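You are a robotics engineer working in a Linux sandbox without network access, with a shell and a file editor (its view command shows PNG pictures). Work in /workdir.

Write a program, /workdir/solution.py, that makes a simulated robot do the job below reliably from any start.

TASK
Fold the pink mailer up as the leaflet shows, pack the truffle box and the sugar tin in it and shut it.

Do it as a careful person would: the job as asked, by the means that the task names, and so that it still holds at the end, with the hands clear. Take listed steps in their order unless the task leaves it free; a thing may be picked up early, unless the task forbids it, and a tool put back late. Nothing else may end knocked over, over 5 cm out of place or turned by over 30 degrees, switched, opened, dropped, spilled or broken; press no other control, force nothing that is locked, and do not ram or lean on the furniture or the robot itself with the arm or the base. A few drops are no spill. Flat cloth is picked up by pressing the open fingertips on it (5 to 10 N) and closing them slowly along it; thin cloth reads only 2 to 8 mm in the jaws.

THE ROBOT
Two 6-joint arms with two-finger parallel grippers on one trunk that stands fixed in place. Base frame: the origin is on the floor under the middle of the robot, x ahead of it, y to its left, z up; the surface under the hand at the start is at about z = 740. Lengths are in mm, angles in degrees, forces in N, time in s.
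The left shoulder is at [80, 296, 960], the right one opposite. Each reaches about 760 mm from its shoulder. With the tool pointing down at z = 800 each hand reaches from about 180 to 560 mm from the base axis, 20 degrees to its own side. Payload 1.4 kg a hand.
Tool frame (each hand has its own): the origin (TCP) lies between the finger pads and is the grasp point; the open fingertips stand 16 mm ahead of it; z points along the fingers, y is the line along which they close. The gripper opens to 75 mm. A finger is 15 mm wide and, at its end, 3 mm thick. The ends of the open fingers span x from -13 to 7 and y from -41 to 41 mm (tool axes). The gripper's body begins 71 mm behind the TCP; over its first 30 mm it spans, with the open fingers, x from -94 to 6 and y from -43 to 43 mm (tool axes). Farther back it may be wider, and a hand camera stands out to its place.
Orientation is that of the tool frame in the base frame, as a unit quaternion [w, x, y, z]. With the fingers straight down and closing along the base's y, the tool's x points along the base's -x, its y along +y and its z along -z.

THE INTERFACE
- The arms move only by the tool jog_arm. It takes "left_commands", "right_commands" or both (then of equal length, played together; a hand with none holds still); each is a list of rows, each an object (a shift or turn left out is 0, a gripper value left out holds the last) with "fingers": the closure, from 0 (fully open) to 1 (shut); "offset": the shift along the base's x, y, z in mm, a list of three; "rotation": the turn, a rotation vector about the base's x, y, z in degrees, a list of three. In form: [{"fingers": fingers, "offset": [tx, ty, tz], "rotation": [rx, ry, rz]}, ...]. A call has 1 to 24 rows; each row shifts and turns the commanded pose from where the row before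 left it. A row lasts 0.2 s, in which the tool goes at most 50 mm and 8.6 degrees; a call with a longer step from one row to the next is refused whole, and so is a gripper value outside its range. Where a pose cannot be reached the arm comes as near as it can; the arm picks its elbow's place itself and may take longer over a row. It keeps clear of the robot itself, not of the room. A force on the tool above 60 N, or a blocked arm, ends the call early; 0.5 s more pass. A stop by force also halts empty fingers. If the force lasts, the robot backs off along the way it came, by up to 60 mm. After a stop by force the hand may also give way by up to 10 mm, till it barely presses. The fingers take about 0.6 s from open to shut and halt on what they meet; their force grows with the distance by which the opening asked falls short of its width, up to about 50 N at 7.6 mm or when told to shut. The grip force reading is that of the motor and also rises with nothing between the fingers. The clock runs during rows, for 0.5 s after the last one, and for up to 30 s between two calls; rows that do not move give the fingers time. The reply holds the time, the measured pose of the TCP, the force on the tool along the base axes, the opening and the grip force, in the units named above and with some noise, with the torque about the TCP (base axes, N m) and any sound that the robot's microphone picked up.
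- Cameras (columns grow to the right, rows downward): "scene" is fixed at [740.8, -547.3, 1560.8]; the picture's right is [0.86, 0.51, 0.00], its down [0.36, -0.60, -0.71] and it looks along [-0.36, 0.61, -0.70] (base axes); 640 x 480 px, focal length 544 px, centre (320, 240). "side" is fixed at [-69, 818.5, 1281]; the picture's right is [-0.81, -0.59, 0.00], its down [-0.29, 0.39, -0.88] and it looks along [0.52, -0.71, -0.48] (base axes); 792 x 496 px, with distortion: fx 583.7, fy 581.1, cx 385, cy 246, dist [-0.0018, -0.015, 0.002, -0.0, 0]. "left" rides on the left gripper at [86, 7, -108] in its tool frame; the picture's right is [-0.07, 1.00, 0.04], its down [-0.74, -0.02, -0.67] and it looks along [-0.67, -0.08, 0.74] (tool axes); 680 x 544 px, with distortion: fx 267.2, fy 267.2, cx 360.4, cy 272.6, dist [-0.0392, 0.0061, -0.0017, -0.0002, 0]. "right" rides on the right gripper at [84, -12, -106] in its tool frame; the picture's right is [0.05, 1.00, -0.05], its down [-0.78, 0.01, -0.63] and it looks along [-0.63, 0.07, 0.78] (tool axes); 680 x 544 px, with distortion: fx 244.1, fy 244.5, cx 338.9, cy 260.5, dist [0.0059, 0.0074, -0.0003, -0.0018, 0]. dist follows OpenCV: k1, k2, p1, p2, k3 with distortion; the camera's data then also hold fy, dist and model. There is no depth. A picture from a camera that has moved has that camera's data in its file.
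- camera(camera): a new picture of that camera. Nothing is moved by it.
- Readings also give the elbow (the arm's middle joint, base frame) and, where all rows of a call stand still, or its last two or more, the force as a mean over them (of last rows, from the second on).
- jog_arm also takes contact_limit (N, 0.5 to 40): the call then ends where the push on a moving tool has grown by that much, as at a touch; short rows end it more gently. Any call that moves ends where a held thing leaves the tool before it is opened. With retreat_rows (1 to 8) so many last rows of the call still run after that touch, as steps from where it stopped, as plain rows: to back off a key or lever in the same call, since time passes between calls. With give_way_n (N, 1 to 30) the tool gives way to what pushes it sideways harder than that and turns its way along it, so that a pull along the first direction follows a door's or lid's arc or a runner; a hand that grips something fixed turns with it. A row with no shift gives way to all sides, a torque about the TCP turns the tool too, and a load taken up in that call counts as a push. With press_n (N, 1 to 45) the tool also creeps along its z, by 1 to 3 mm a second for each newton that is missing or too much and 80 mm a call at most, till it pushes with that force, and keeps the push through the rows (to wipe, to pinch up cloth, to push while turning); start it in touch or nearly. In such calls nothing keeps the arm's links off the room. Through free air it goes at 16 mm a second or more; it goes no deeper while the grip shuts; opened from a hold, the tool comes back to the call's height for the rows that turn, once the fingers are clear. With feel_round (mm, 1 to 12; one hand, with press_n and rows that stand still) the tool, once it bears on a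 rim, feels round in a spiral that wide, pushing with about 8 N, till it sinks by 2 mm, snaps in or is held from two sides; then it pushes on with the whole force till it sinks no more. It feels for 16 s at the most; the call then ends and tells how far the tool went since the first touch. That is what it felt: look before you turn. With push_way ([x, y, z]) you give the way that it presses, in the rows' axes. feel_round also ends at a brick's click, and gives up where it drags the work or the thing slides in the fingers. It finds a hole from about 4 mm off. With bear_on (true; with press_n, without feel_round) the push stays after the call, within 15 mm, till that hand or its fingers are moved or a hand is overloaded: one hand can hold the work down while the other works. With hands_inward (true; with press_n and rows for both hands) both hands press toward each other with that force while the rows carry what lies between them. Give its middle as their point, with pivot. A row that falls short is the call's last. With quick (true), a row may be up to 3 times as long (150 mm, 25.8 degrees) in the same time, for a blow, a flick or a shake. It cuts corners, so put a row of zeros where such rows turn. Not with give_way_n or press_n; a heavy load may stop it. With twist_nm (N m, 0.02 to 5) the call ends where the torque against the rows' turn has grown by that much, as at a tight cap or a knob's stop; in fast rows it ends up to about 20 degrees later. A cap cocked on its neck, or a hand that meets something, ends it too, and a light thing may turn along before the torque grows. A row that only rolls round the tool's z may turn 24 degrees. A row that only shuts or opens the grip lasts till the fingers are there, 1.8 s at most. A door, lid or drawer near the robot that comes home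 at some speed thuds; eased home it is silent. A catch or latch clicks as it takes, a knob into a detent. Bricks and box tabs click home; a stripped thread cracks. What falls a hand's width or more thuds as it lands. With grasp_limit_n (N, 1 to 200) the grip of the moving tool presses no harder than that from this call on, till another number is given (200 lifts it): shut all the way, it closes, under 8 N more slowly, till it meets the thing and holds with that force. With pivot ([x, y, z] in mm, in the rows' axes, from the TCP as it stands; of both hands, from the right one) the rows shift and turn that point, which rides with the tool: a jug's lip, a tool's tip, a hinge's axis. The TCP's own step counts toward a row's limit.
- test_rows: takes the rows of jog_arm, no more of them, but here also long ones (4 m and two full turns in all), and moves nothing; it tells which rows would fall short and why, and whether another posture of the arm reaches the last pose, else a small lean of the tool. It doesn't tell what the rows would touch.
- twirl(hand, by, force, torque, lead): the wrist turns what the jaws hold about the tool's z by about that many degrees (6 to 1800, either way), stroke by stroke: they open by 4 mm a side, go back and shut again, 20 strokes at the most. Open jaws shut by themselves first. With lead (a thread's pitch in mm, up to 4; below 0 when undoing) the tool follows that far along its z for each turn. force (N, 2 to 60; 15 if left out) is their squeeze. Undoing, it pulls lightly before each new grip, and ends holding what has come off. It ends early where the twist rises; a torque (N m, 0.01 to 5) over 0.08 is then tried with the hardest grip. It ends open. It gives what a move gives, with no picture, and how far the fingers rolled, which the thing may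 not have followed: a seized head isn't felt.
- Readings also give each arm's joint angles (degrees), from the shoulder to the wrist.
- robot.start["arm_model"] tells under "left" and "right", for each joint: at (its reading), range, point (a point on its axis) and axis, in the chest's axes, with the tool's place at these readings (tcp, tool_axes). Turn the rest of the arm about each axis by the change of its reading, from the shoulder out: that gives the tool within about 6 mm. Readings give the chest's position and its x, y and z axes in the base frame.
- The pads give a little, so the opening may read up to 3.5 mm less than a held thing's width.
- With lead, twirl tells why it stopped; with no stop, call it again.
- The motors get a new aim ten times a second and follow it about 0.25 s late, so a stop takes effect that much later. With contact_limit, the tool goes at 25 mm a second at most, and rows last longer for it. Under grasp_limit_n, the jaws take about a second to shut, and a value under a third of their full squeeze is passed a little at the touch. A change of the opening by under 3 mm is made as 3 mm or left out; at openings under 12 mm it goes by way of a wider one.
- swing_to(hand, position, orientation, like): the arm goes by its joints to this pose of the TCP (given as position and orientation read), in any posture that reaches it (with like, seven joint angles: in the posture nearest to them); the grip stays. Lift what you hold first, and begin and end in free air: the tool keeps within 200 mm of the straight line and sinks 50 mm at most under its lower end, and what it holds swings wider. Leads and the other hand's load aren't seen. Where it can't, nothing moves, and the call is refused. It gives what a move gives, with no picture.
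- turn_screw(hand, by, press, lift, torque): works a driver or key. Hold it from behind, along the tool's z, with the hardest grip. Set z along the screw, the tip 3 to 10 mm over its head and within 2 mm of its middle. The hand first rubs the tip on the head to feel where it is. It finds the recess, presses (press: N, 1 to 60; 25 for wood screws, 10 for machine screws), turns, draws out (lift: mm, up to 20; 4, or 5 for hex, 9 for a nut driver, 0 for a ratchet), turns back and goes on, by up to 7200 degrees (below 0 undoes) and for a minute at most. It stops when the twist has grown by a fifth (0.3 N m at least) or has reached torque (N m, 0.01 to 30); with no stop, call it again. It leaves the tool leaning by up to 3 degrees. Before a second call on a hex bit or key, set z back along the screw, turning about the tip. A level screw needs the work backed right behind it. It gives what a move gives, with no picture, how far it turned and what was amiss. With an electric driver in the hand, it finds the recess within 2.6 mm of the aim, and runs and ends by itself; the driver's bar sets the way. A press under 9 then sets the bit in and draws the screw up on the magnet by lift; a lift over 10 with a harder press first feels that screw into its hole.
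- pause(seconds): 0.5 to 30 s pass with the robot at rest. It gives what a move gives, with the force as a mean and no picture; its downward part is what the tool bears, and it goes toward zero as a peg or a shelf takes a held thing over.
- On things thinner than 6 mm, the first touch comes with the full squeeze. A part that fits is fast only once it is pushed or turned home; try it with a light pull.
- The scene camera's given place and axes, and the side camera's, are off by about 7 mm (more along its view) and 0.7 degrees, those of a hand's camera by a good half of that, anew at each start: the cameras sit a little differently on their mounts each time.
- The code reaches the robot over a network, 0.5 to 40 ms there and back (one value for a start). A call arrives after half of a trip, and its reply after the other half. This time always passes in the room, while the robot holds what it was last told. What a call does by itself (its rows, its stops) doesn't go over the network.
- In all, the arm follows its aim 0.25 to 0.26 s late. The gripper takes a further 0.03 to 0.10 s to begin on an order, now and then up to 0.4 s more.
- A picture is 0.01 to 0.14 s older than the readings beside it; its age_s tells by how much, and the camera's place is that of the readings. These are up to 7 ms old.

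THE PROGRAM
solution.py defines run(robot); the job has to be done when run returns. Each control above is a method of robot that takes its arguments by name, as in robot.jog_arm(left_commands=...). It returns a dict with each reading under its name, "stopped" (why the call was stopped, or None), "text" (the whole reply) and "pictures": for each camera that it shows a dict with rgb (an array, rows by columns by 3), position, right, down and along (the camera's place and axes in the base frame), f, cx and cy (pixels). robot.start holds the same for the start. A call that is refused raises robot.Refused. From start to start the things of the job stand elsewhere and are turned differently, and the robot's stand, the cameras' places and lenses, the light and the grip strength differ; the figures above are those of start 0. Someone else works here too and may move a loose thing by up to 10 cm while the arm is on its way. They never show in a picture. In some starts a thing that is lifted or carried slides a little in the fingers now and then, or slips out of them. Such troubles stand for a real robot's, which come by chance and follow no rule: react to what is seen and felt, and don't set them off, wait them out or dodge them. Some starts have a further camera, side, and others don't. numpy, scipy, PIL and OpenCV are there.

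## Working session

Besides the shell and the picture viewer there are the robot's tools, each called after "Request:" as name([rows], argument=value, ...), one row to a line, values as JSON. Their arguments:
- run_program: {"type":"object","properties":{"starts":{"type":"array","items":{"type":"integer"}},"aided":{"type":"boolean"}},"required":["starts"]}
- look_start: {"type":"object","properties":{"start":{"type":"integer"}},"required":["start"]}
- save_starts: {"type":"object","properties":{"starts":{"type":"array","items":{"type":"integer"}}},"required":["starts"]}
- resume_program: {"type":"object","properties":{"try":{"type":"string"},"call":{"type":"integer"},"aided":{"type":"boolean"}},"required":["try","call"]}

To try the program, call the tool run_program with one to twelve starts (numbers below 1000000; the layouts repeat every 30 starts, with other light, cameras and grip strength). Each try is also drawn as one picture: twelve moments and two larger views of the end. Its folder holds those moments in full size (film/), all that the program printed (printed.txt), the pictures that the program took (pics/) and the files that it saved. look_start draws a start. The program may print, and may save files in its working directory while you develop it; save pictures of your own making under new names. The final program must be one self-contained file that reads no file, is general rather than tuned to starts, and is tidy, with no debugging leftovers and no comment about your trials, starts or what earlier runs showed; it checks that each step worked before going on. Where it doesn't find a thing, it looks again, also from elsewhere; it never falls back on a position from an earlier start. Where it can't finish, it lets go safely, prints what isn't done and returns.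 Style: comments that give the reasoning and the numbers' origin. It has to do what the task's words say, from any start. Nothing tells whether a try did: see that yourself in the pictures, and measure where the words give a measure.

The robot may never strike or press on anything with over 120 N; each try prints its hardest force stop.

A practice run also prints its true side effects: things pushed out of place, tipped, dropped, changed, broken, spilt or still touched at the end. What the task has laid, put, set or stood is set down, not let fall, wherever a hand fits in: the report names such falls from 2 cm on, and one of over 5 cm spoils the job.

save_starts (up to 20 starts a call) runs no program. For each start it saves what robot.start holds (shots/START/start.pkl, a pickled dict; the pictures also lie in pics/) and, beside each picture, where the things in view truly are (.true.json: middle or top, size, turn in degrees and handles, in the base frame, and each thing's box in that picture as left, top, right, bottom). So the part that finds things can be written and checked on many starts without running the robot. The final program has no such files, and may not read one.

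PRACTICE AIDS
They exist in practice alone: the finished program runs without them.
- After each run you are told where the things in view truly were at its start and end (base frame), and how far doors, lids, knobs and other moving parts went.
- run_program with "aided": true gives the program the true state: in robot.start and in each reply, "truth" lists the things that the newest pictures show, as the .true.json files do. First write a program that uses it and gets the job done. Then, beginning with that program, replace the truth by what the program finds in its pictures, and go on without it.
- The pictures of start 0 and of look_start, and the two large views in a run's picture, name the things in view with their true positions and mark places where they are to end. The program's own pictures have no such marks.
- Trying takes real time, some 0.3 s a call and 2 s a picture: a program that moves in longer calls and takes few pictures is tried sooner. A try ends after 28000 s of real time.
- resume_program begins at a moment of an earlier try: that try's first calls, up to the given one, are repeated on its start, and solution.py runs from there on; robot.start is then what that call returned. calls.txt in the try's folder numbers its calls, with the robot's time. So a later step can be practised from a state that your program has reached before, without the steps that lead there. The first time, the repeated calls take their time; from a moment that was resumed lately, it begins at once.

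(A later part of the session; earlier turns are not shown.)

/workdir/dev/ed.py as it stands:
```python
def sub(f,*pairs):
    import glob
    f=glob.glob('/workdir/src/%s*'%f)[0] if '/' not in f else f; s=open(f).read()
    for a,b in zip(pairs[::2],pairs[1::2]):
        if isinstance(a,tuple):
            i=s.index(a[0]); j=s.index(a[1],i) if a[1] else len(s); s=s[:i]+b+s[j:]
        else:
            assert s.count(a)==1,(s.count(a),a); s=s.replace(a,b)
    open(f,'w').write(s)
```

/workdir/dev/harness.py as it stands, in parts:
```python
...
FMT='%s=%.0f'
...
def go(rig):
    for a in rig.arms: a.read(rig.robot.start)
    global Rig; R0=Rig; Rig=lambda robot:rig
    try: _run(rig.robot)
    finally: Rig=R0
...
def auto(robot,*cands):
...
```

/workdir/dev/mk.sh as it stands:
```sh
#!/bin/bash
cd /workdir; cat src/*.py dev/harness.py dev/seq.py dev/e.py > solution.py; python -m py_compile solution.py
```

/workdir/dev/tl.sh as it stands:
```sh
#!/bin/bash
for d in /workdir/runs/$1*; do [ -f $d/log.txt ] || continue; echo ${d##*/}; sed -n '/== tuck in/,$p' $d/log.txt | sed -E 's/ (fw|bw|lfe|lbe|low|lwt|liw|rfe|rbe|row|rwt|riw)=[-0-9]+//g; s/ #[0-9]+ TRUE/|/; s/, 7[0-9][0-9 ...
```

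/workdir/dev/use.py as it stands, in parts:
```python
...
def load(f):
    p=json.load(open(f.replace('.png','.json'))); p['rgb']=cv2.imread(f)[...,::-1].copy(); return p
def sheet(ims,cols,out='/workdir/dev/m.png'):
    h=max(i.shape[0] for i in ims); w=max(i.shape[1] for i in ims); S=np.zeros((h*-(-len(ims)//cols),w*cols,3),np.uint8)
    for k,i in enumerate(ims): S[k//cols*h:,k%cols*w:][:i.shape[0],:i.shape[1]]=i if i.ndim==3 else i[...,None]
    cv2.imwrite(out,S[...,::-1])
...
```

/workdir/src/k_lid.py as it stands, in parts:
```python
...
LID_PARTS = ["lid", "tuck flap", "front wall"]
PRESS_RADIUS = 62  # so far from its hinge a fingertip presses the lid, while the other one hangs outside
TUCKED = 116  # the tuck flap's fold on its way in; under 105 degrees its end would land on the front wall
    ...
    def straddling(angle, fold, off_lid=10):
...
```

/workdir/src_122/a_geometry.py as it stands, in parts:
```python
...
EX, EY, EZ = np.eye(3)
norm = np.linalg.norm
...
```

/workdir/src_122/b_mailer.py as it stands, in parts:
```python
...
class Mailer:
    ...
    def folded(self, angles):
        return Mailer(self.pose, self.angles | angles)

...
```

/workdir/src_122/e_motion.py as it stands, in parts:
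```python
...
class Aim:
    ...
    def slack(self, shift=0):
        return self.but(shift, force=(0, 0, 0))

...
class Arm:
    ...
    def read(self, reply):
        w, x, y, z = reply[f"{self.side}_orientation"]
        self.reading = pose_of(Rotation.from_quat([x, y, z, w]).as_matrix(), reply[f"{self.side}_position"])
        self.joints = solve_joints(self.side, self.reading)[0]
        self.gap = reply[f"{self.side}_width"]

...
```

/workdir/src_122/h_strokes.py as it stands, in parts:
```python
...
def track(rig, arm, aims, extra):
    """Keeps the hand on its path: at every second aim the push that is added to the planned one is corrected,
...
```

Request:
resume_program(try="127_start81", call=552, aided=true)

```text
start 81: the program ran to its end; ended at 1050 s after 60 calls; force stops 0; side effects: none; picture: runs/129_start81/film.png
truly, at the start (base frame, mm): pink mailer middle [381.0, 38.0, 746.0], turned -86.0 degrees; truffle box middle [544.0, 301.0, 755.0], turned 23.0 degrees; pink mailer inside top [385.0, 38.0, 748.0], turned -86.0 degrees; sugar tin middle [346.0, -356.0, 754.0], turned 160.0 degrees; pink mailer left front ear middle [281.0, 147.0, 747.0], turned to 0.0 degrees (shut 90.0, open 0.0); pink mailer left outer wall middle [371.0, 164.0, 747.0], turned to 0.1 degrees (shut 90.0, open 0.0); pink mailer left wall top middle [369.0, 201.0, 747.0], turned to -0.0 degrees (shut 90.0, open 0.0); pink mailer front wall middle [289.0, 31.0, 747.0], turned to 0.0 degrees (shut 90.0, open 0.0); pink mailer left inner wall middle [366.0, 237.0, 747.0], turned to -0.0 degrees (shut 90.0, open 0.0); pink mailer left back ear middle [463.0, 161.0, 747.0], turned to -0.0 degrees (shut 90.0, open 0.0); pink mailer right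 front ear middle [299.0, -85.0, 747.0], turned to -0.0 degrees (shut 90.0, open 0.0); pink mailer back wall middle [474.0, 45.0, 747.0], turned to 0.0 degrees (shut 90.0, open 0.0); pink mailer right inner wall middle [396.0, -162.0, 746.0], turned to 0.0 degrees (shut 90.0, open 0.0); pink mailer right wall top middle [394.0, -126.0, 746.0], turned to 0.0 degrees (shut 90.0, open 0.0); pink mailer right outer wall middle [391.0, -89.0, 746.0], turned to -0.0 degrees (shut 90.0, open 0.0); copper post middle [292.0, 380.0, 776.0], turned -50.0 degrees
truly, at the end (base frame, mm): pink mailer middle [415.0, 0.0, 746.0], turned -93.0 degrees; pink mailer left wall top middle [419.0, 90.0, 813.0], turned to 93.7 degrees (shut 90.0, open 0.0); pink mailer right wall top middle [410.0, -90.0, 813.0], turned to 93.4 degrees (shut 90.0, open 0.0); pink mailer left front ear middle [387.0, 91.0, 779.0], turned to 89.5 degrees (shut 90.0, open 0.0); pink mailer left lid wing middle [420.0, 78.0, 787.0], turned to 99.2 degrees (shut 90.0, open 0.0); pink mailer left outer wall middle [420.0, 93.0, 780.0], turned to 89.6 degrees (shut 90.0, open 0.0); pink mailer left inner wall middle [419.0, 86.0, 780.0], turned to 85.7 degrees (shut 90.0, open 0.0); pink mailer lid middle [415.0, 0.0, 811.0], turned to 91.3 degrees (shut 90.0, open 0.0); pink mailer front wall middle [356.0, 3.0, 780.0], turned to 89.3 degrees (shut 90.0, open 0.0); pink mailer tuck flap middle [359.0, 3.0, 779.0], turned to 88.3 degrees (shut 90.0, open 0.0); pink mailer right front ear middle [377.0, -89.0, 779.0], turned to 89.5 degrees (shut 90.0, open 0.0); pink mailer right lid wing middle [412.0, -78.0, 787.0], turned to 100.5 degrees (shut 90.0, open 0.0); pink mailer right inner wall middle [410.0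, -87.0, 780.0], turned to 86.0 degrees (shut 90.0, open 0.0); pink mailer right outer wall middle [410.0, -94.0, 780.0], turned to 89.6 degrees (shut 90.0, open 0.0); pink mailer left back ear middle [451.0, 88.0, 778.0], turned to 89.5 degrees (shut 90.0, open 0.0); pink mailer back wall middle [473.0, -3.0, 780.0], turned to 91.0 degrees (shut 90.0, open 0.0)
truly, parts that move: pink mailer left front ear turns from 90 (shut) to 0 (open) degrees: 0 at the start, 0 to 89.5 on the way, 89.5 at the end; pink mailer left outer wall turns from 90 (shut) to 0 (open) degrees: 0.1 at the start, 0.1 to 89.7 on the way, 89.6 at the end; pink mailer left wall top turns from 90 (shut) to 0 (open) degrees: -0 at the start, -0 to 94.8 on the way, 93.7 at the end; pink mailer front wall turns from 90 (shut) to 0 (open) degrees: 0 at the start, 0 to 89.8 on the way, 89.3 at the end; pink mailer left inner wall turns from 90 (shut) to 0 (open) degrees: -0 at the start, -0 to 85.7 on the way, 85.7 at the end; pink mailer left back ear turns from 90 (shut) to 0 (open) degrees: -0 at the start, -0 to 89.5 on the way, 89.5 at the end; pink mailer right front ear turns from 90 (shut) to 0 (open) degrees: -0 at the start, -0 to 89.5 on the way, 89.5 at the end; pink mailer back wall turns from 90 (shut) to 0 (open) degrees: 0 at the start, 0 to 91.1 on the way, 91 at the end
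```

```bash
cd /workdir; dev/tl.sh 129 | tail -n +11; ls runs/129_start81
```

```text
 #569 r [23.9 12.8 162.4] err [-1.1 -1.3 0.7] push [0.3 -0. -3.4] w 42.3 | [412, 1] -91 l=4 tf=115 llw=99 rlw=101
 #571 r [24.9 -8.2 151.9] err [-0.1 -7.1 -0.9] push [0.3 -1.1 -4.5] w 42.3 | [412, 1] -91 l=16 tf=113 llw=99 rlw=101
 #573 r [24.9 -15.5 143.3] err [-0.1 -1. 1.7] push [0.1 -0.9 -4.9] w 45.8 | [412, 1] -91 l=20 tf=115 llw=99 rlw=101
 #575 r [25.2 -26.5 131.5] err [0.2 -0.6 3.2] push [-0.1 -0.7 -5.6] w 48.1 | [412, 1] -91 l=29 tf=115 llw=99 rlw=101
 #577 r [24.8 -33.5 123.9] err [-0.2 -2.7 3. ] push [-0. -0.5 -6.2] w 47.8 | [413, 1] -91 l=36 tf=115 llw=99 rlw=101
 #579 l [-86.7 -37. 71. ] err [0.8 0.2 1. ] push [0.3 0.1 -1.2] w 21.4
 #579 r [25.9 -33.9 120.6] err [0.9 -3. -0.3] push [0.1 -0.5 -5.2] w 49.5 | [413, 1] -91 l=38 tf=115 llw=99 rlw=101
 #583 l [-86.6 -37. 71.1] err [0.9 0.1 1.1] push [0.3 0.1 -1. ] w 21.4
 #583 r [26. -33.8 120.6] err [1. -2.9 -0.3] push [0.1 -0.6 -5.3] w 49.5 | [413, 1] -91 l=38 tf=115 llw=99 rlw=101
 #587 l [-87.8 -39.6 94.7] err [0.2 -1.6 0.7] push [0.3 0.2 -0.9] w 21.4
 #587 r [26. -33.8 120.6] err [1. -2.9 -0.3] push [0.1 -0.6 -5.3] w 49.5 | [413, 1] -91 l=38 tf=115 llw=99 rlw=101
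 #591 r [26. -33.8 120.6] err [1. -2.9 -0.3] push [0.1 -0.6 -5.3] w 49.5 | [413, 1] -91 l=38 tf=115 llw=99 rlw=101
 #593 r [27.7 -34.9 99.5] err [2.7 3.1 -6.9] push [0.7 -1.2 -4.3] w 55.9 | [425, -1] -90 l=56 tf=109 llw=99 rlw=101
 #595 r [29.5 -41.7 83.6] err [4.5 1.2 -7.4] push [0.6 -0.9 -2. ] w 55.9 | [423, -4] -90 l=64 tf=108 llw=99 rlw=101
 #597 r [30.2 -45.6 72.5] err [5.2 -0.2 -2.6] push [-0.3 -0.1 -1.8] w 55.4 | [424, -4] -90 l=68 tf=104 llw=99 rlw=100
 #599 r [26. -43.1 67.8] err [1. 2.5 0.9] push [-0.1 -0. -1.7] w 55.4 | [427, -1] -91 l=68 tf=104 llw=99 rlw=100
 #601 r [27. -6.9 66.3] err [2. -3.9 -1.3] push [-0.1 0.1 -5. ] w 74.5 | [414, -1] -93 l=91 tf=88 llw=99 rlw=100
 #604 r [26.5 -7.9 66.9] err [1.5 -4.9 -0.7] push [0.1 -1.1 -16.9] w 74.8 | [414, -1] -93 l=91 tf=88 llw=99 rlw=100
#611 look lr [414.9 -1.4] -93.1 l=91(+0) tf=90(+2)
felt 0.92 92.5 | [415, 0] -93 l=91 tf=88 llw=99 rlw=100
calls.txt
ck_til.pkl
cks.txt
film
film.png
log.txt
look557.pkl
look611.pkl
notes.txt
p562_right.jpg
p564_right.jpg
p566_right.jpg
p568_right.jpg
p570_right.jpg
p572_right.jpg
p574_right.jpg
p576_right.jpg
p578_right.jpg
p580_scene.jpg
p581_left.jpg
p582_right.jpg
p584_scene.jpg
p585_left.jpg
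p586_right.jpg
p588_scene.jpg
p589_left.jpg
p590_right.jpg
p592_right.jpg
p594_right.jpg
p596_right.jpg
p598_right.jpg
p600_right.jpg
p602_right.jpg
p605_right.jpg
p612_scene.jpg
pics
printed.txt
solution.py
texts.txt
```

```bash
cd /workdir/dev; cat > p.py <<'EOF'
from ed import sub
sub('k_', 
('''    def straddling(angle, fold, off_lid=10):''','''        gap = min((45'''),
'''    def straddling(angle, fold, slant, off_lid):
        state = mailer.folded({"lid": angle, tuck.name: fold})
''',
('''    def swinging(angles):''','''    press, upright ='''),
'''    def folding(angle, fold):
        return straddling(angle, fold, max(angle + fold / 2 - 88, 0), 10)

    def swinging(angles):
        # From 36 degrees on the hand turns with the lid, since a sliding fingertip would drag the tray along.
        return [straddling(angle, TUCKED, max(angle - 45, -angle / 4), 0) for angle in angles]

''',
'''    return ([(straddling(first, loose)[0].slack(25 * EZ), mailer), straddling(first, loose),
             *(straddling(upright, fold) for''','''    return ([(folding(first, loose)[0].slack(25 * EZ), mailer), folding(first, loose),
             *(folding(upright, fold) for''',
'''press(68, 14, 56, 5), press(70, 6, 60, 5)''','''press(68, 14, 60, 5), press(70, 6, 60, 5)''',
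'''    extra = track(rig, arm, aims, np.zeros(3))''','''    track(rig, arm, aims)''',
'''swinging], extra)''','''swinging])''')
sub('h_', '''def track(rig, arm, aims, extra):''','''def track(rig, arm, aims):''',
'''    up to 4 N.  Gives its last value."""
''','''    up to 4 N."""
    extra = np.zeros(3)
''','''        extra = extra / max(1, norm(extra) / 4)
    return extra
''','''        extra = extra / max(1, norm(extra) / 4)
''')
EOF
python p.py; cat > e.py <<'EOF'
def main(robot):
    global UNTIL,FMT; UNTIL='til'
    go(auto(robot,'124:pst','124:pst1','122:pst','126:ftf','127:ftf'))
EOF
./mk.sh
```

```text
(no output)
```

Request:
resume_program(try="127_start81", call=552, aided=true)

```text
start 81: the program ran to its end; ended at 1049 s after 48 calls; force stops 0; side effects: none; picture: runs/130_start81/film.png
truly, at the start (base frame, mm): pink mailer middle [381.0, 38.0, 746.0], turned -86.0 degrees; truffle box middle [544.0, 301.0, 755.0], turned 23.0 degrees; pink mailer inside top [385.0, 38.0, 748.0], turned -86.0 degrees; sugar tin middle [346.0, -356.0, 754.0], turned 160.0 degrees; pink mailer left front ear middle [281.0, 147.0, 747.0], turned to 0.0 degrees (shut 90.0, open 0.0); pink mailer left outer wall middle [371.0, 164.0, 747.0], turned to 0.1 degrees (shut 90.0, open 0.0); pink mailer left wall top middle [369.0, 201.0, 747.0], turned to -0.0 degrees (shut 90.0, open 0.0); pink mailer front wall middle [289.0, 31.0, 747.0], turned to 0.0 degrees (shut 90.0, open 0.0); pink mailer left inner wall middle [366.0, 237.0, 747.0], turned to -0.0 degrees (shut 90.0, open 0.0); pink mailer left back ear middle [463.0, 161.0, 747.0], turned to -0.0 degrees (shut 90.0, open 0.0); pink mailer right front ear middle [299.0, -85.0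, 747.0], turned to -0.0 degrees (shut 90.0, open 0.0); pink mailer back wall middle [474.0, 45.0, 747.0], turned to 0.0 degrees (shut 90.0, open 0.0); pink mailer right inner wall middle [396.0, -162.0, 746.0], turned to 0.0 degrees (shut 90.0, open 0.0); pink mailer right wall top middle [394.0, -126.0, 746.0], turned to 0.0 degrees (shut 90.0, open 0.0); pink mailer right outer wall middle [391.0, -89.0, 746.0], turned to -0.0 degrees (shut 90.0, open 0.0); copper post middle [292.0, 380.0, 776.0], turned -50.0 degrees
truly, at the end (base frame, mm): pink mailer middle [408.0, 2.0, 746.0], turned -92.0 degrees; pink mailer left wall top middle [410.0, 92.0, 813.0], turned to 93.8 degrees (shut 90.0, open 0.0); pink mailer right wall top middle [405.0, -89.0, 813.0], turned to 93.4 degrees (shut 90.0, open 0.0); pink mailer left front ear middle [377.0, 93.0, 779.0], turned to 89.5 degrees (shut 90.0, open 0.0); pink mailer left lid wing middle [411.0, 79.0, 787.0], turned to 99.2 degrees (shut 90.0, open 0.0); pink mailer left outer wall middle [410.0, 95.0, 780.0], turned to 89.6 degrees (shut 90.0, open 0.0); pink mailer left inner wall middle [410.0, 88.0, 780.0], turned to 85.5 degrees (shut 90.0, open 0.0); pink mailer lid middle [408.0, 2.0, 811.0], turned to 91.4 degrees (shut 90.0, open 0.0); pink mailer front wall middle [348.0, 3.0, 780.0], turned to 89.3 degrees (shut 90.0, open 0.0); pink mailer tuck flap middle [351.0, 3.0, 779.0], turned to 88.2 degrees (shut 90.0, open 0.0); pink mailer right lid wing middle [407.0, -76.0, 787.0], turned to 100.5 degrees (shut 90.0, open 0.0); pink mailer right inner wall middle [405.0, -85.0, 780.0], turned to 86.0 degrees (shut 90.0, open 0.0); pink mailer right outer wall middle [405.0, -92.0, 780.0], turned to 89.6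 degrees (shut 90.0, open 0.0); pink mailer left back ear middle [442.0, 91.0, 778.0], turned to 89.5 degrees (shut 90.0, open 0.0); pink mailer back wall middle [466.0, 0.0, 780.0], turned to 90.9 degrees (shut 90.0, open 0.0); copper post middle [292.0, 380.0, 776.0], turned -50.0 degrees
truly, parts that move: pink mailer left front ear turns from 90 (shut) to 0 (open) degrees: 0 at the start, 0 to 89.5 on the way, 89.5 at the end; pink mailer left outer wall turns from 90 (shut) to 0 (open) degrees: 0.1 at the start, 0.1 to 89.8 on the way, 89.6 at the end; pink mailer left wall top turns from 90 (shut) to 0 (open) degrees: -0 at the start, -0 to 94.9 on the way, 93.8 at the end; pink mailer front wall turns from 90 (shut) to 0 (open) degrees: 0 at the start, 0 to 89.8 on the way, 89.3 at the end; pink mailer left inner wall turns from 90 (shut) to 0 (open) degrees: -0 at the start, -0 to 85.6 on the way, 85.5 at the end; pink mailer left back ear turns from 90 (shut) to 0 (open) degrees: -0 at the start, -0 to 89.6 on the way, 89.5 at the end; pink mailer right front ear turns from 90 (shut) to 0 (open) degrees: -0 at the start, -0 to 89.5 on the way, 89.5 at the end; pink mailer back wall turns from 90 (shut) to 0 (open) degrees: 0 at the start, 0 to 91.1 on the way, 90.9 at the end
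```

Request:
resume_program(try="126_start32", call=526, aided=true)

```text
start 32: the program ran to its end; ended at 1024 s after 48 calls; force stops 0; side effects: none; picture: runs/131_start32/film.png
truly, at the start (base frame, mm): pink mailer middle [419.0, 180.0, 744.0], turned -77.0 degrees; truffle box middle [478.0, 496.0, 753.0], turned -2.0 degrees; pink mailer inside top [423.0, 181.0, 745.0], turned -77.0 degrees; sugar tin middle [639.0, -12.0, 752.0], turned 31.0 degrees; battery middle [407.0, -342.0, 757.0], turned -131.0 degrees; battery middle [437.0, -368.0, 757.0], turned -131.0 degrees; battery rest middle [422.0, -355.0, 750.0], turned -131.0 degrees; copper post middle [315.0, 537.0, 773.0], turned 53.0 degrees; copper post middle [307.0, 606.0, 773.0], turned 22.0 degrees; white globe middle [515.0, -338.0, 767.0], turned -54.0 degrees; white globe middle [549.0, -386.0, 767.0], turned -54.0 degrees; copper post middle [304.0, 693.0, 773.0], turned 24.0 degrees; white globe middle [562.0, -304.0, 767.0], turned -54.0 degrees; globe holder middle [556.0, -345.0, 748.0], turned -144.0 degrees; white globe middle [597.0, -352.0, 767.0], turned -54.0 degrees; pink mailer left inner wall middle [376.0, 375.0, 744.0], turned to -0.0 degrees (shut 90.0, open 0.0)
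truly, at the end (base frame, mm): pink mailer left wall top middle [414.0, 94.0, 811.0], turned to 93.7 degrees (shut 90.0, open 0.0); pink mailer right wall top middle [408.0, -86.0, 811.0], turned to 93.2 degrees (shut 90.0, open 0.0); pink mailer left front ear middle [381.0, 95.0, 776.0], turned to 89.5 degrees (shut 90.0, open 0.0); pink mailer left lid wing middle [415.0, 83.0, 784.0], turned to 96.2 degrees (shut 90.0, open 0.0); pink mailer left outer wall middle [414.0, 97.0, 778.0], turned to 89.6 degrees (shut 90.0, open 0.0); pink mailer left inner wall middle [414.0, 90.0, 778.0], turned to 85.7 degrees (shut 90.0, open 0.0); pink mailer lid middle [412.0, 4.0, 809.0], turned to 91.3 degrees (shut 90.0, open 0.0); pink mailer front wall middle [352.0, 6.0, 777.0], turned to 89.4 degrees (shut 90.0, open 0.0); pink mailer right lid wing middle [410.0, -75.0, 784.0], turned to 97.9 degrees (shut 90.0, open 0.0); pink mailer tuck flap middle [355.0, 6.0, 776.0], turned to 88.3 degrees (shut 90.0, open 0.0); pink mailer right front ear middle [375.0, -85.0, 776.0], turned to 89.5 degrees (shut 90.0, open 0.0); pink mailer right inner wall middle [408.0, -83.0, 778.0], turned to 86.2 degrees (shut 90.0, open 0.0); pink mailer right outer wall middle [408.0, -90.0, 778.0], turned to 89.6 degrees (shut 90.0, open 0.0); pink mailer back wall middle [470.0, 2.0, 778.0], turned to 91.0 degrees (shut 90.0, open 0.0); battery middle [407.0, -342.0, 757.0], turned -131.0 degrees; battery rest middle [422.0, -355.0, 750.0], turned -131.0 degrees
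truly, parts that move: pink mailer left inner wall turns from 90 (shut) to 0 (open) degrees: -0 at the start, -0 to 85.8 on the way, 85.7 at the end; pink mailer left wall top turns from 90 (shut) to 0 (open) degrees: 93.6 at the start, 93.6 to 94.8 on the way, 93.7 at the end; pink mailer left front ear turns from 90 (shut) to 0 (open) degrees: 89.5 at the start, 89.5 to 89.5 on the way, 89.5 at the end; pink mailer left outer wall turns from 90 (shut) to 0 (open) degrees: 89.6 at the start, 89.6 to 89.8 on the way, 89.6 at the end; pink mailer left lid wing turns from 90 (shut) to 0 (open) degrees: 0.5 at the start, -0.1 to 162.7 on the way, 96.2 at the end; pink mailer front wall turns from 90 (shut) to 0 (open) degrees: 89.4 at the start, 89.3 to 89.9 on the way, 89.4 at the end; pink mailer right wall top turns from 90 (shut) to 0 (open) degrees: 93.3 at the start, 93.2 to 93.3 on the way, 93.2 at the end; pink mailer lid turns from 90 (shut) to 0 (open) degrees: -0.1 at the start, -24.6 to 91.3 on the way, 91.3 at the end
```

```bash
cd /workdir; dev/tl.sh 130 | tail -n +10; dev/tl.sh 131 | tail -n +10; for r in 124_start63 124_start64 124_start105 124_start68 122_start47; do echo $r $(grep -E "^(pst|ftf)" runs/$r/cks.txt); done
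```

```text
 #567 r [24.6 31.5 169.3] err [-0.4 0.9 1.4] push [-0.7 1.1 -4.5] w 53.1 | [411, 1] -90 l=-7 tf=115 llw=99 rlw=101
 #569 r [23.3 25.9 169.1] err [-1.7 11.8 7.4] push [-0.7 -0.9 -5.7] w 42.6 | [412, 1] -90 l=-6 tf=114 llw=99 rlw=101
 #571 r [24.1 -13.5 150.7] err [-0.9 -12.4 -2.2] push [0. -1.7 -4.7] w 42.6 | [412, 1] -91 l=20 tf=110 llw=99 rlw=101
 #573 r [24.3 -18.8 142.9] err [-0.7 -4.3 1.3] push [-0.2 -1. -5.2] w 47.6 | [412, 1] -91 l=22 tf=113 llw=99 rlw=101
 #575 r [24.2 -30.2 126.4] err [-0.8 -4.2 -1.8] push [0.5 -0.7 -4.8] w 53.6 | [414, 1] -90 l=36 tf=115 llw=99 rlw=101
 #577 r [26. -31.6 121.4] err [1. -0.8 0.5] push [0. -0.8 -5.7] w 59.8 | [414, 1] -90 l=37 tf=113 llw=99 rlw=101
 #581 r [24.7 -39.6 105.6] err [-0.3 -1.6 -0.8] push [0.1 -1.1 -4.1] w 60.0 | [414, 1] -90 l=47 tf=113 llw=99 rlw=101
 #583 r [25.6 -41.9 88.7] err [0.6 1. -2.3] push [0.1 -0.4 -3.2] w 60.0 | [418, 1] -90 l=57 tf=113 llw=99 rlw=101
 #585 r [27.8 -43.2 72.7] err [2.8 2.1 -2.3] push [0.1 0.1 -2.5] w 60.0 | [420, -2] -90 l=65 tf=111 llw=99 rlw=101
 #587 r [27.9 -43. 65.5] err [2.9 2.6 -1.4] push [0.2 -0.2 -1.5] w 60.0 | [423, -2] -90 l=69 tf=108 llw=99 rlw=101
 #589 r [25.9 -8.1 66.4] err [0.9 -5.1 -1.2] push [-0.8 1.1 -6.3] w 74.8 | [406, 0] -92 l=91 tf=88 llw=99 rlw=100
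 #592 r [25.8 -5.4 68.5] err [0.8 -2.4 0.9] push [-0.8 -0.3 -18.5] w 74.8 | [407, 1] -92 l=91 tf=88 llw=99 rlw=100
#599 look lr [407.4 0.2] -91.8 l=92(+1) tf=90(+2)
felt 0.91 92.5 | [408, 2] -92 l=91 tf=88 llw=99 rlw=100
 #541 r [9. 32.2 170. ] err [-1. 3.1 2.5] push [0.7 -0.2 -3.3] w 53.2 | [417, 4] -91 l=-7 tf=115 llw=96 rlw=98
 #543 r [9.2 10.6 162.3] err [-0.8 -2.5 1.1] push [0.6 -0.6 -3.9] w 42.4 | [417, 4] -91 l=3 tf=115 llw=96 rlw=98
 #545 r [8.4 -8.5 155.3] err [-1.6 -6.8 3. ] push [1. -1.9 -4.2] w 42.7 | [417, 4] -91 l=15 tf=110 llw=96 rlw=98
 #547 r [8.6 -16.8 145.2] err [-1.4 -1.8 3.9] push [0.7 -1.5 -5.3] w 45.9 | [417, 4] -91 l=20 tf=115 llw=96 rlw=98
 #549 r [10.4 -28. 129.7] err [0.4 -1.9 1.6] push [1. -1.7 -5.9] w 55.4 | [417, 4] -91 l=30 tf=115 llw=96 rlw=98
 #551 r [10. -31.7 123.7] err [0. -0.9 2.8] push [0.4 -1.6 -6.8] w 59.7 | [417, 4] -91 l=33 tf=115 llw=96 rlw=98
 #555 r [7.8 -37.1 109.1] err [-2.2 0.9 2.7] push [0.9 -1.7 -4.4] w 59.4 | [420, 6] -91 l=41 tf=115 llw=96 rlw=98
 #557 r [8.9 -39.8 92.7] err [-1.1 3.1 1.7] push [1.4 -1.4 -3.6] w 58.9 | [423, 6] -91 l=51 tf=115 llw=96 rlw=98
 #559 r [10.9 -40.4 76.5] err [0.9 5. 1.5] push [0.9 -1. -3.9] w 58.3 | [426, 3] -91 l=61 tf=115 llw=96 rlw=98
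 #561 r [11.9 -41.9 67.9] err [1.9 3.7 0.9] push [1. -1.4 -3.3] w 58.3 | [425, 2] -91 l=66 tf=115 llw=96 rlw=98
 #563 r [10.4 -8. 67.5] err [0.4 -4.9 -0.1] push [-0. 0.4 -5.6] w 75.1 | [410, 3] -92 l=91 tf=88 llw=96 rlw=98
 #566 r [10.4 -7.8 68. ] err [0.4 -4.7 0.4] push [0.7 -1.2 -16.9] w 75.1 | [411, 3] -92 l=91 tf=88 llw=96 rlw=98
#573 look lr [409.6 3. ] -92.0 l=93(+1) tf=94(+6)
felt 0.90 92.5 | [411, 4] -92 l=91 tf=88 llw=96 rlw=98
124_start63 pst 450 800 ftf 515 930
124_start64 pst 502 948 ftf 567 1076
124_start105 pst 476 854 ftf 542 986
124_start68 pst1 472 843 ftf 536 968
122_start47 pst 450 787 ftf 515 916
```

```bash
cd /workdir/dev; sed -i 's/^PRESS_RADIUS = 62/PRESS_RADIUS = 58/' ../src/k_lid.py; grep -n "" ../runs/124_start42/log.txt | sed -n '/fold the left front ear/,/close the right side/p' | grep -E "==|TRUE|look|TROUBLE" | cut -c1-190 | tail -32; grep -E "#4(04|06|14|18|22) TRUE" ../runs/124_start42/log.txt; cat ov.py; python ov.py 124_start42/look421
```

```text
84:== fold the left front ear 0
85:#262 look lr [410.8 0.9] -88.9 lfe=-40(+0)
90: #270 TRUE [411, 1, 736] -89 fw=90 lfe=149 lbe=87 rfe=-41 rbe=90
91:#275 look lr [410.3 1.6] -88.7 fw=91(+0) lfe=87(-0)
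92: #276 TRUE [411, 1, 736] -89 fw=91 lfe=88 lbe=87 rfe=-41 rbe=90
93:== fold the right front ear 0
94:#282 look rl [410.6 2.4] -88.9 rfe=-40(+1)
99: #290 TRUE [411, 1, 736] -89 fw=90 lfe=88 lbe=87 rfe=150 rbe=90
100:#295 look rl [410.6 1.6] -88.8 fw=92(+0) rfe=88(+0)
101: #296 TRUE [411, 1, 736] -89 fw=92 lfe=88 lbe=87 rfe=88 rbe=90
102:== lift the left inner wall 0
103:#300 look lr [410.2 1.6] -88.5
108:#313 look lr [410.7 1.6] -88.6 liw=29(-0)
109: #314 TRUE [411, 1, 736] -89 fw=92 lfe=88 lbe=87 lwt=2 liw=27 rfe=88 rbe=90
110:== lift the right inner wall 0
111:#319 look rl [410.9 2.5] -88.8
116:#332 look rl [410.7 1.7] -88.9 riw=1(+1)
117: #333 TRUE [411, 1, 736] -89 fw=92 lfe=88 lbe=87 lwt=2 rfe=88 rbe=90
118:== lift the right inner wall 1
119:#337 look rl [411.3 2. ] -88.9
124:#350 look rl [411. 2.] -88.8 riw=30(+1)
125: #351 TRUE [411, 1, 736] -89 fw=92 lfe=88 lbe=87 lwt=2 rfe=88 rbe=90 rwt=1 riw=28
126:== raise the left outer wall 0
127:#356 look lr [409.9 0.8] -88.6
131:#371 look lr [410.4 1.4] -88.7 low=48(-2) liw=28(+3)
132: #372 TRUE [411, 2, 736] -89 fw=92 lfe=88 lbe=87 low=50 lwt=2 liw=24 rfe=88 rbe=90 rwt=1 riw=28
133:== raise the right outer wall 0
134:#377 look rl [409.8 2.7] -88.8
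138:#392 look rl [413.7 0.7] -87.1 row=48(-1) riw=34(+3)
139: #393 TRUE [414, 0, 736] -87 fw=92 lfe=88 lbe=87 low=50 lwt=2 liw=24 rfe=88 rbe=90 row=50 rwt=3 riw=28
140:== close the right side 0
 #404 TRUE [404, -5, 738] -93 1 fw=90 bw=47 lfe=86 lbe=87 low=39 lwt=2 rfe=88 rbe=85 row=49 rwt=3 riw=28
 #406 TRUE [404, -5, 737] -93 1 fw=91 bw=46 lfe=86 lbe=87 low=35 lwt=2 rfe=88 rbe=85 row=49 rwt=3 riw=28
 #414 TRUE [395, -8, 736] -90 bw=45 lfe=85 lbe=88 low=39 lwt=2 liw=24 llw=1 rfe=88 rbe=87 row=48 rwt=3 riw=28
 #418 TRUE [396, -7, 740] -90 3 fw=90 bw=87 lfe=85 lbe=88 low=39 lwt=2 liw=24 llw=1 rfe=88 rbe=87
 #422 TRUE [396, -7, 740] -90 3 fw=90 bw=87 lfe=85 lbe=88 low=39 lwt=2 liw=24 llw=1 rfe=88 row=48 rwt=3 riw=28
from use import *
ims=[]
for f in sys.argv[1:]:
    V,d=load_views('/workdir/runs/'+f+'.pkl'); g=[v.pose for v in V]
    M,s=fit_mailer(V,Mailer(d['pose'],d['angles']),4); print(f,s,M.middle,angs(M.angles))
    for v,p in zip(V,g):
        c=v.pose@inverse(p); print(' ',v.side,M.axes.T@(place(c,v.anchor)-v.anchor),M.axes.T@rotvec_of(c[:3,:3]))
        im=np.ascontiguousarray(v.pic['rgb']); n,pts,px,nr=expected_edges(v,M,None)
        for q in px: cv2.circle(im,(int(round(q[0])),int(round(q[1]))),1,(0,255,0),-1)
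        ims.append(im)
sheet(ims,2)
124_start42/look421 0.26635514018691586 [397.2  -1.1 735.1] fw=92 bw=88 lfe=87 lbe=90 low=48 lwt=3 liw=25 rfe=88 rbe=90 row=48 rwt=3 riw=31
  right [ 0.2  0.4 -5.6] [-0.2  0.6 -0. ]
```

View /workdir/dev/m.png

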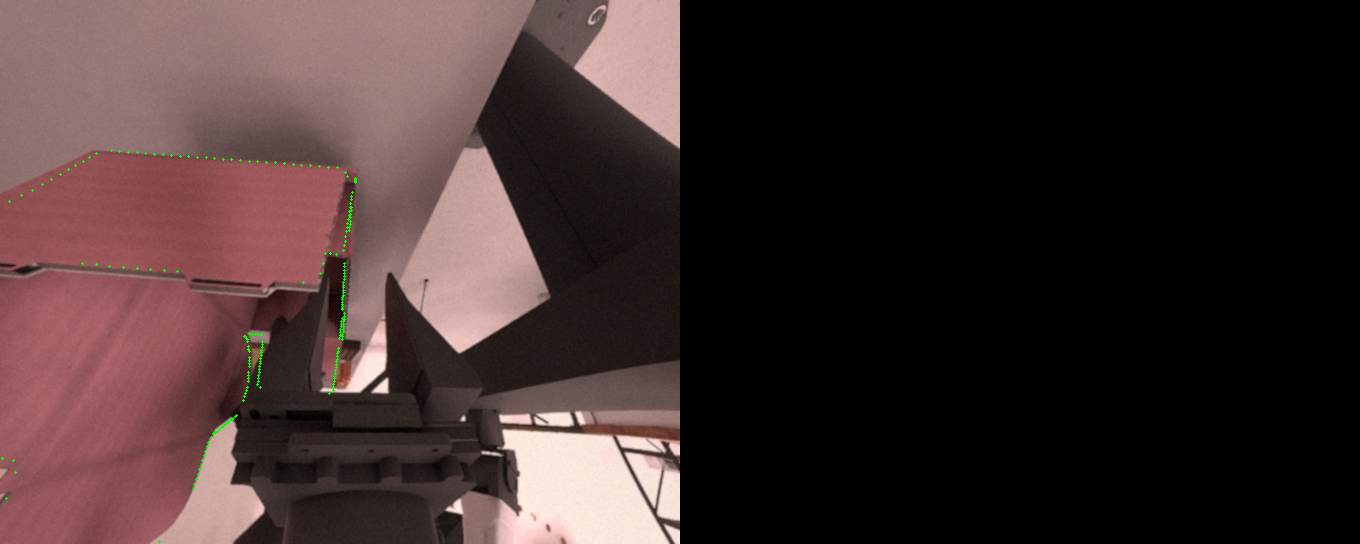

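```bash
cd /workdir/dev; cat > t.py <<'EOF'
exec(open('use.py').read())
d=pickle.load(open('/workdir/runs/124_start42/look421.pkl','rb'))
for k,t in d['truth'].items():
    if 'mailer' in k: print(k,t.get('centre'),t.get('now'),t.get('tilt'))
d=pickle.load(open('/workdir/runs/124_start42/look410.pkl','rb'))
for k,t in d['truth'].items():
    if 'wall' in k: print(k,t.get('centre'),t.get('now'),t.get('tilt'))
import glob
ims=[cv2.imread(glob.glob('/workdir/runs/124_start42/p%d_*'%n)[0])[...,::-1] for n in (404,414,418,422)]
ims=[cv2.resize(i[40:340,130:530],None,fx=1.7,fy=1.7) for i in ims]
sheet(ims,2)
EOF
python t.py; grep -n "" ../runs/124_start42/notes.txt | tail -5; grep -E "near" ../runs/124_start42/log.txt | cut -c1-120
```

```text
pink mailer [396.0, -7.0, 740.0] None 3
pink mailer inside None None None
pink mailer left back ear [430.0, 85.0, 769.0] 88.1 None
pink mailer left outer wall [396.0, 113.0, 756.0] 38.6 None
pink mailer left front ear [363.0, 86.0, 768.0] 85.0 None
pink mailer left wall top [396.0, 143.0, 777.0] 1.9 None
pink mailer right front ear [363.0, -97.0, 777.0] 87.8 None
pink mailer left inner wall [396.0, 161.0, 808.0] 23.9 None
pink mailer left lid wing [461.0, 105.0, 860.0] 1.1 None
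pink mailer right inner wall [396.0, -151.0, 835.0] 28.2 None
pink mailer right wall top [396.0, -145.0, 799.0] 2.7 None
pink mailer right outer wall [396.0, -122.0, 771.0] 48.2 None
pink mailer front wall [337.0, -6.0, 773.0] 89.5 None
pink mailer back wall [457.0, -6.0, 774.0] 86.9 None
pink mailer right outer wall [395.0, -125.0, 761.0] 48.4 None
pink mailer right wall top [395.0, -149.0, 789.0] 2.7 None
pink mailer right inner wall [395.0, -157.0, 824.0] 28.2 None
pink mailer back wall [480.0, -11.0, 760.0] 45.7 None
pink mailer left inner wall [400.0, 156.0, 811.0] 23.9 None
pink mailer left wall top [400.0, 139.0, 780.0] 1.9 None
pink mailer left outer wall [399.0, 110.0, 757.0] 38.2 None
13:{'side': 'left', 'last': 88, 'steep': 55, 'lean': 25, 'slant': 10} [45. 24.] [-3.5  5.4 -7.7]
14:{'side': 'right', 'last': 88, 'steep': 55, 'lean': 25, 'slant': 10} [-45.  24.] [ 3.7  5.2 -7.7]
15:{'side': 'right', 'slant': 3} [-45.  12.] [-1.6  2.1 -9.7]
16:{'side': 'left', 'slant': 2} [90.  7.] [-0.   7.5 -6.6]
17:{'side': 'right', 'lean': 22} [-90.  21.] [ 0.   7.  -7.2]
 #114 near r [43.4 85.9 12.7] err [-1.6 0.9 2.2] push [-0.1 -0.1 -0.5] w 39.6
 #132 near r [43.9 84.4 10.6] err [-1.1 -0.6 0.1] push [0.3 -0.3 0.7] w 39.6
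 #149 near l [-1.1 84.2 9.6] err [-1.1 -0.8 -0.9] push [-0.3 -0.5 0.6] w 40.0
 #167 near l [-71.5 39.5 11.7] err [-1.5 -0.5 1.2] push [0.2 0.1 -0.6] w 40.0
 #185 near r [0.4 -92.1 10.7] err [0.4 -0.1 0.2] push [-0.1 -0.1 -0. ] w 19.6
 #208 near l [-20.7 32.2 11.2] err [-0.7 -0.8 0.7] push [0.1 0. -0.4] w 40.0
 #240 near l [-24.5 33.2 8.3] err [-4.5 0.2 -2.2] push [0.3 -0.6 2.3] w 40.4
 #263 near r [131.6 3.9 13.4] err [1.6 3.9 2.9] push [-2. 1.5 -3.6] w 39.6
 #283 near l [-131.8 -1.3 8.9] err [-1.8 -1.3 -1.6] push [1.5 0.7 -0.7] w 40.0
 #301 near r [46.5 3.2 14.8] err [1.5 3.2 4.3] push [-1. -0.5 -1.5] w 39.8
 #320 near l [20.3 -2.3 11. ] err [0.3 -2.3 0.5] push [0.2 0.9 -1.5] w 40.0
 #338 near l [-1. -2. 10.6] err [-1. -2. 0.1] push [0.2 0.8 -1.2] w 40.0
 #357 near r [52.4 23. 11. ] err [7.4 -1. 0.5] push [-1.5 1.4 -2.9] w 39.8
 #378 near l [-44.9 19.7 15.9] err [0.1 -4.3 5.4] push [1.4 3. -5.5] w 40.0
 #398 near l [-41.6 12.7 11.2] err [3.4 0.7 0.7] push [-2.3 -0.9 3.4] w 70.0
```

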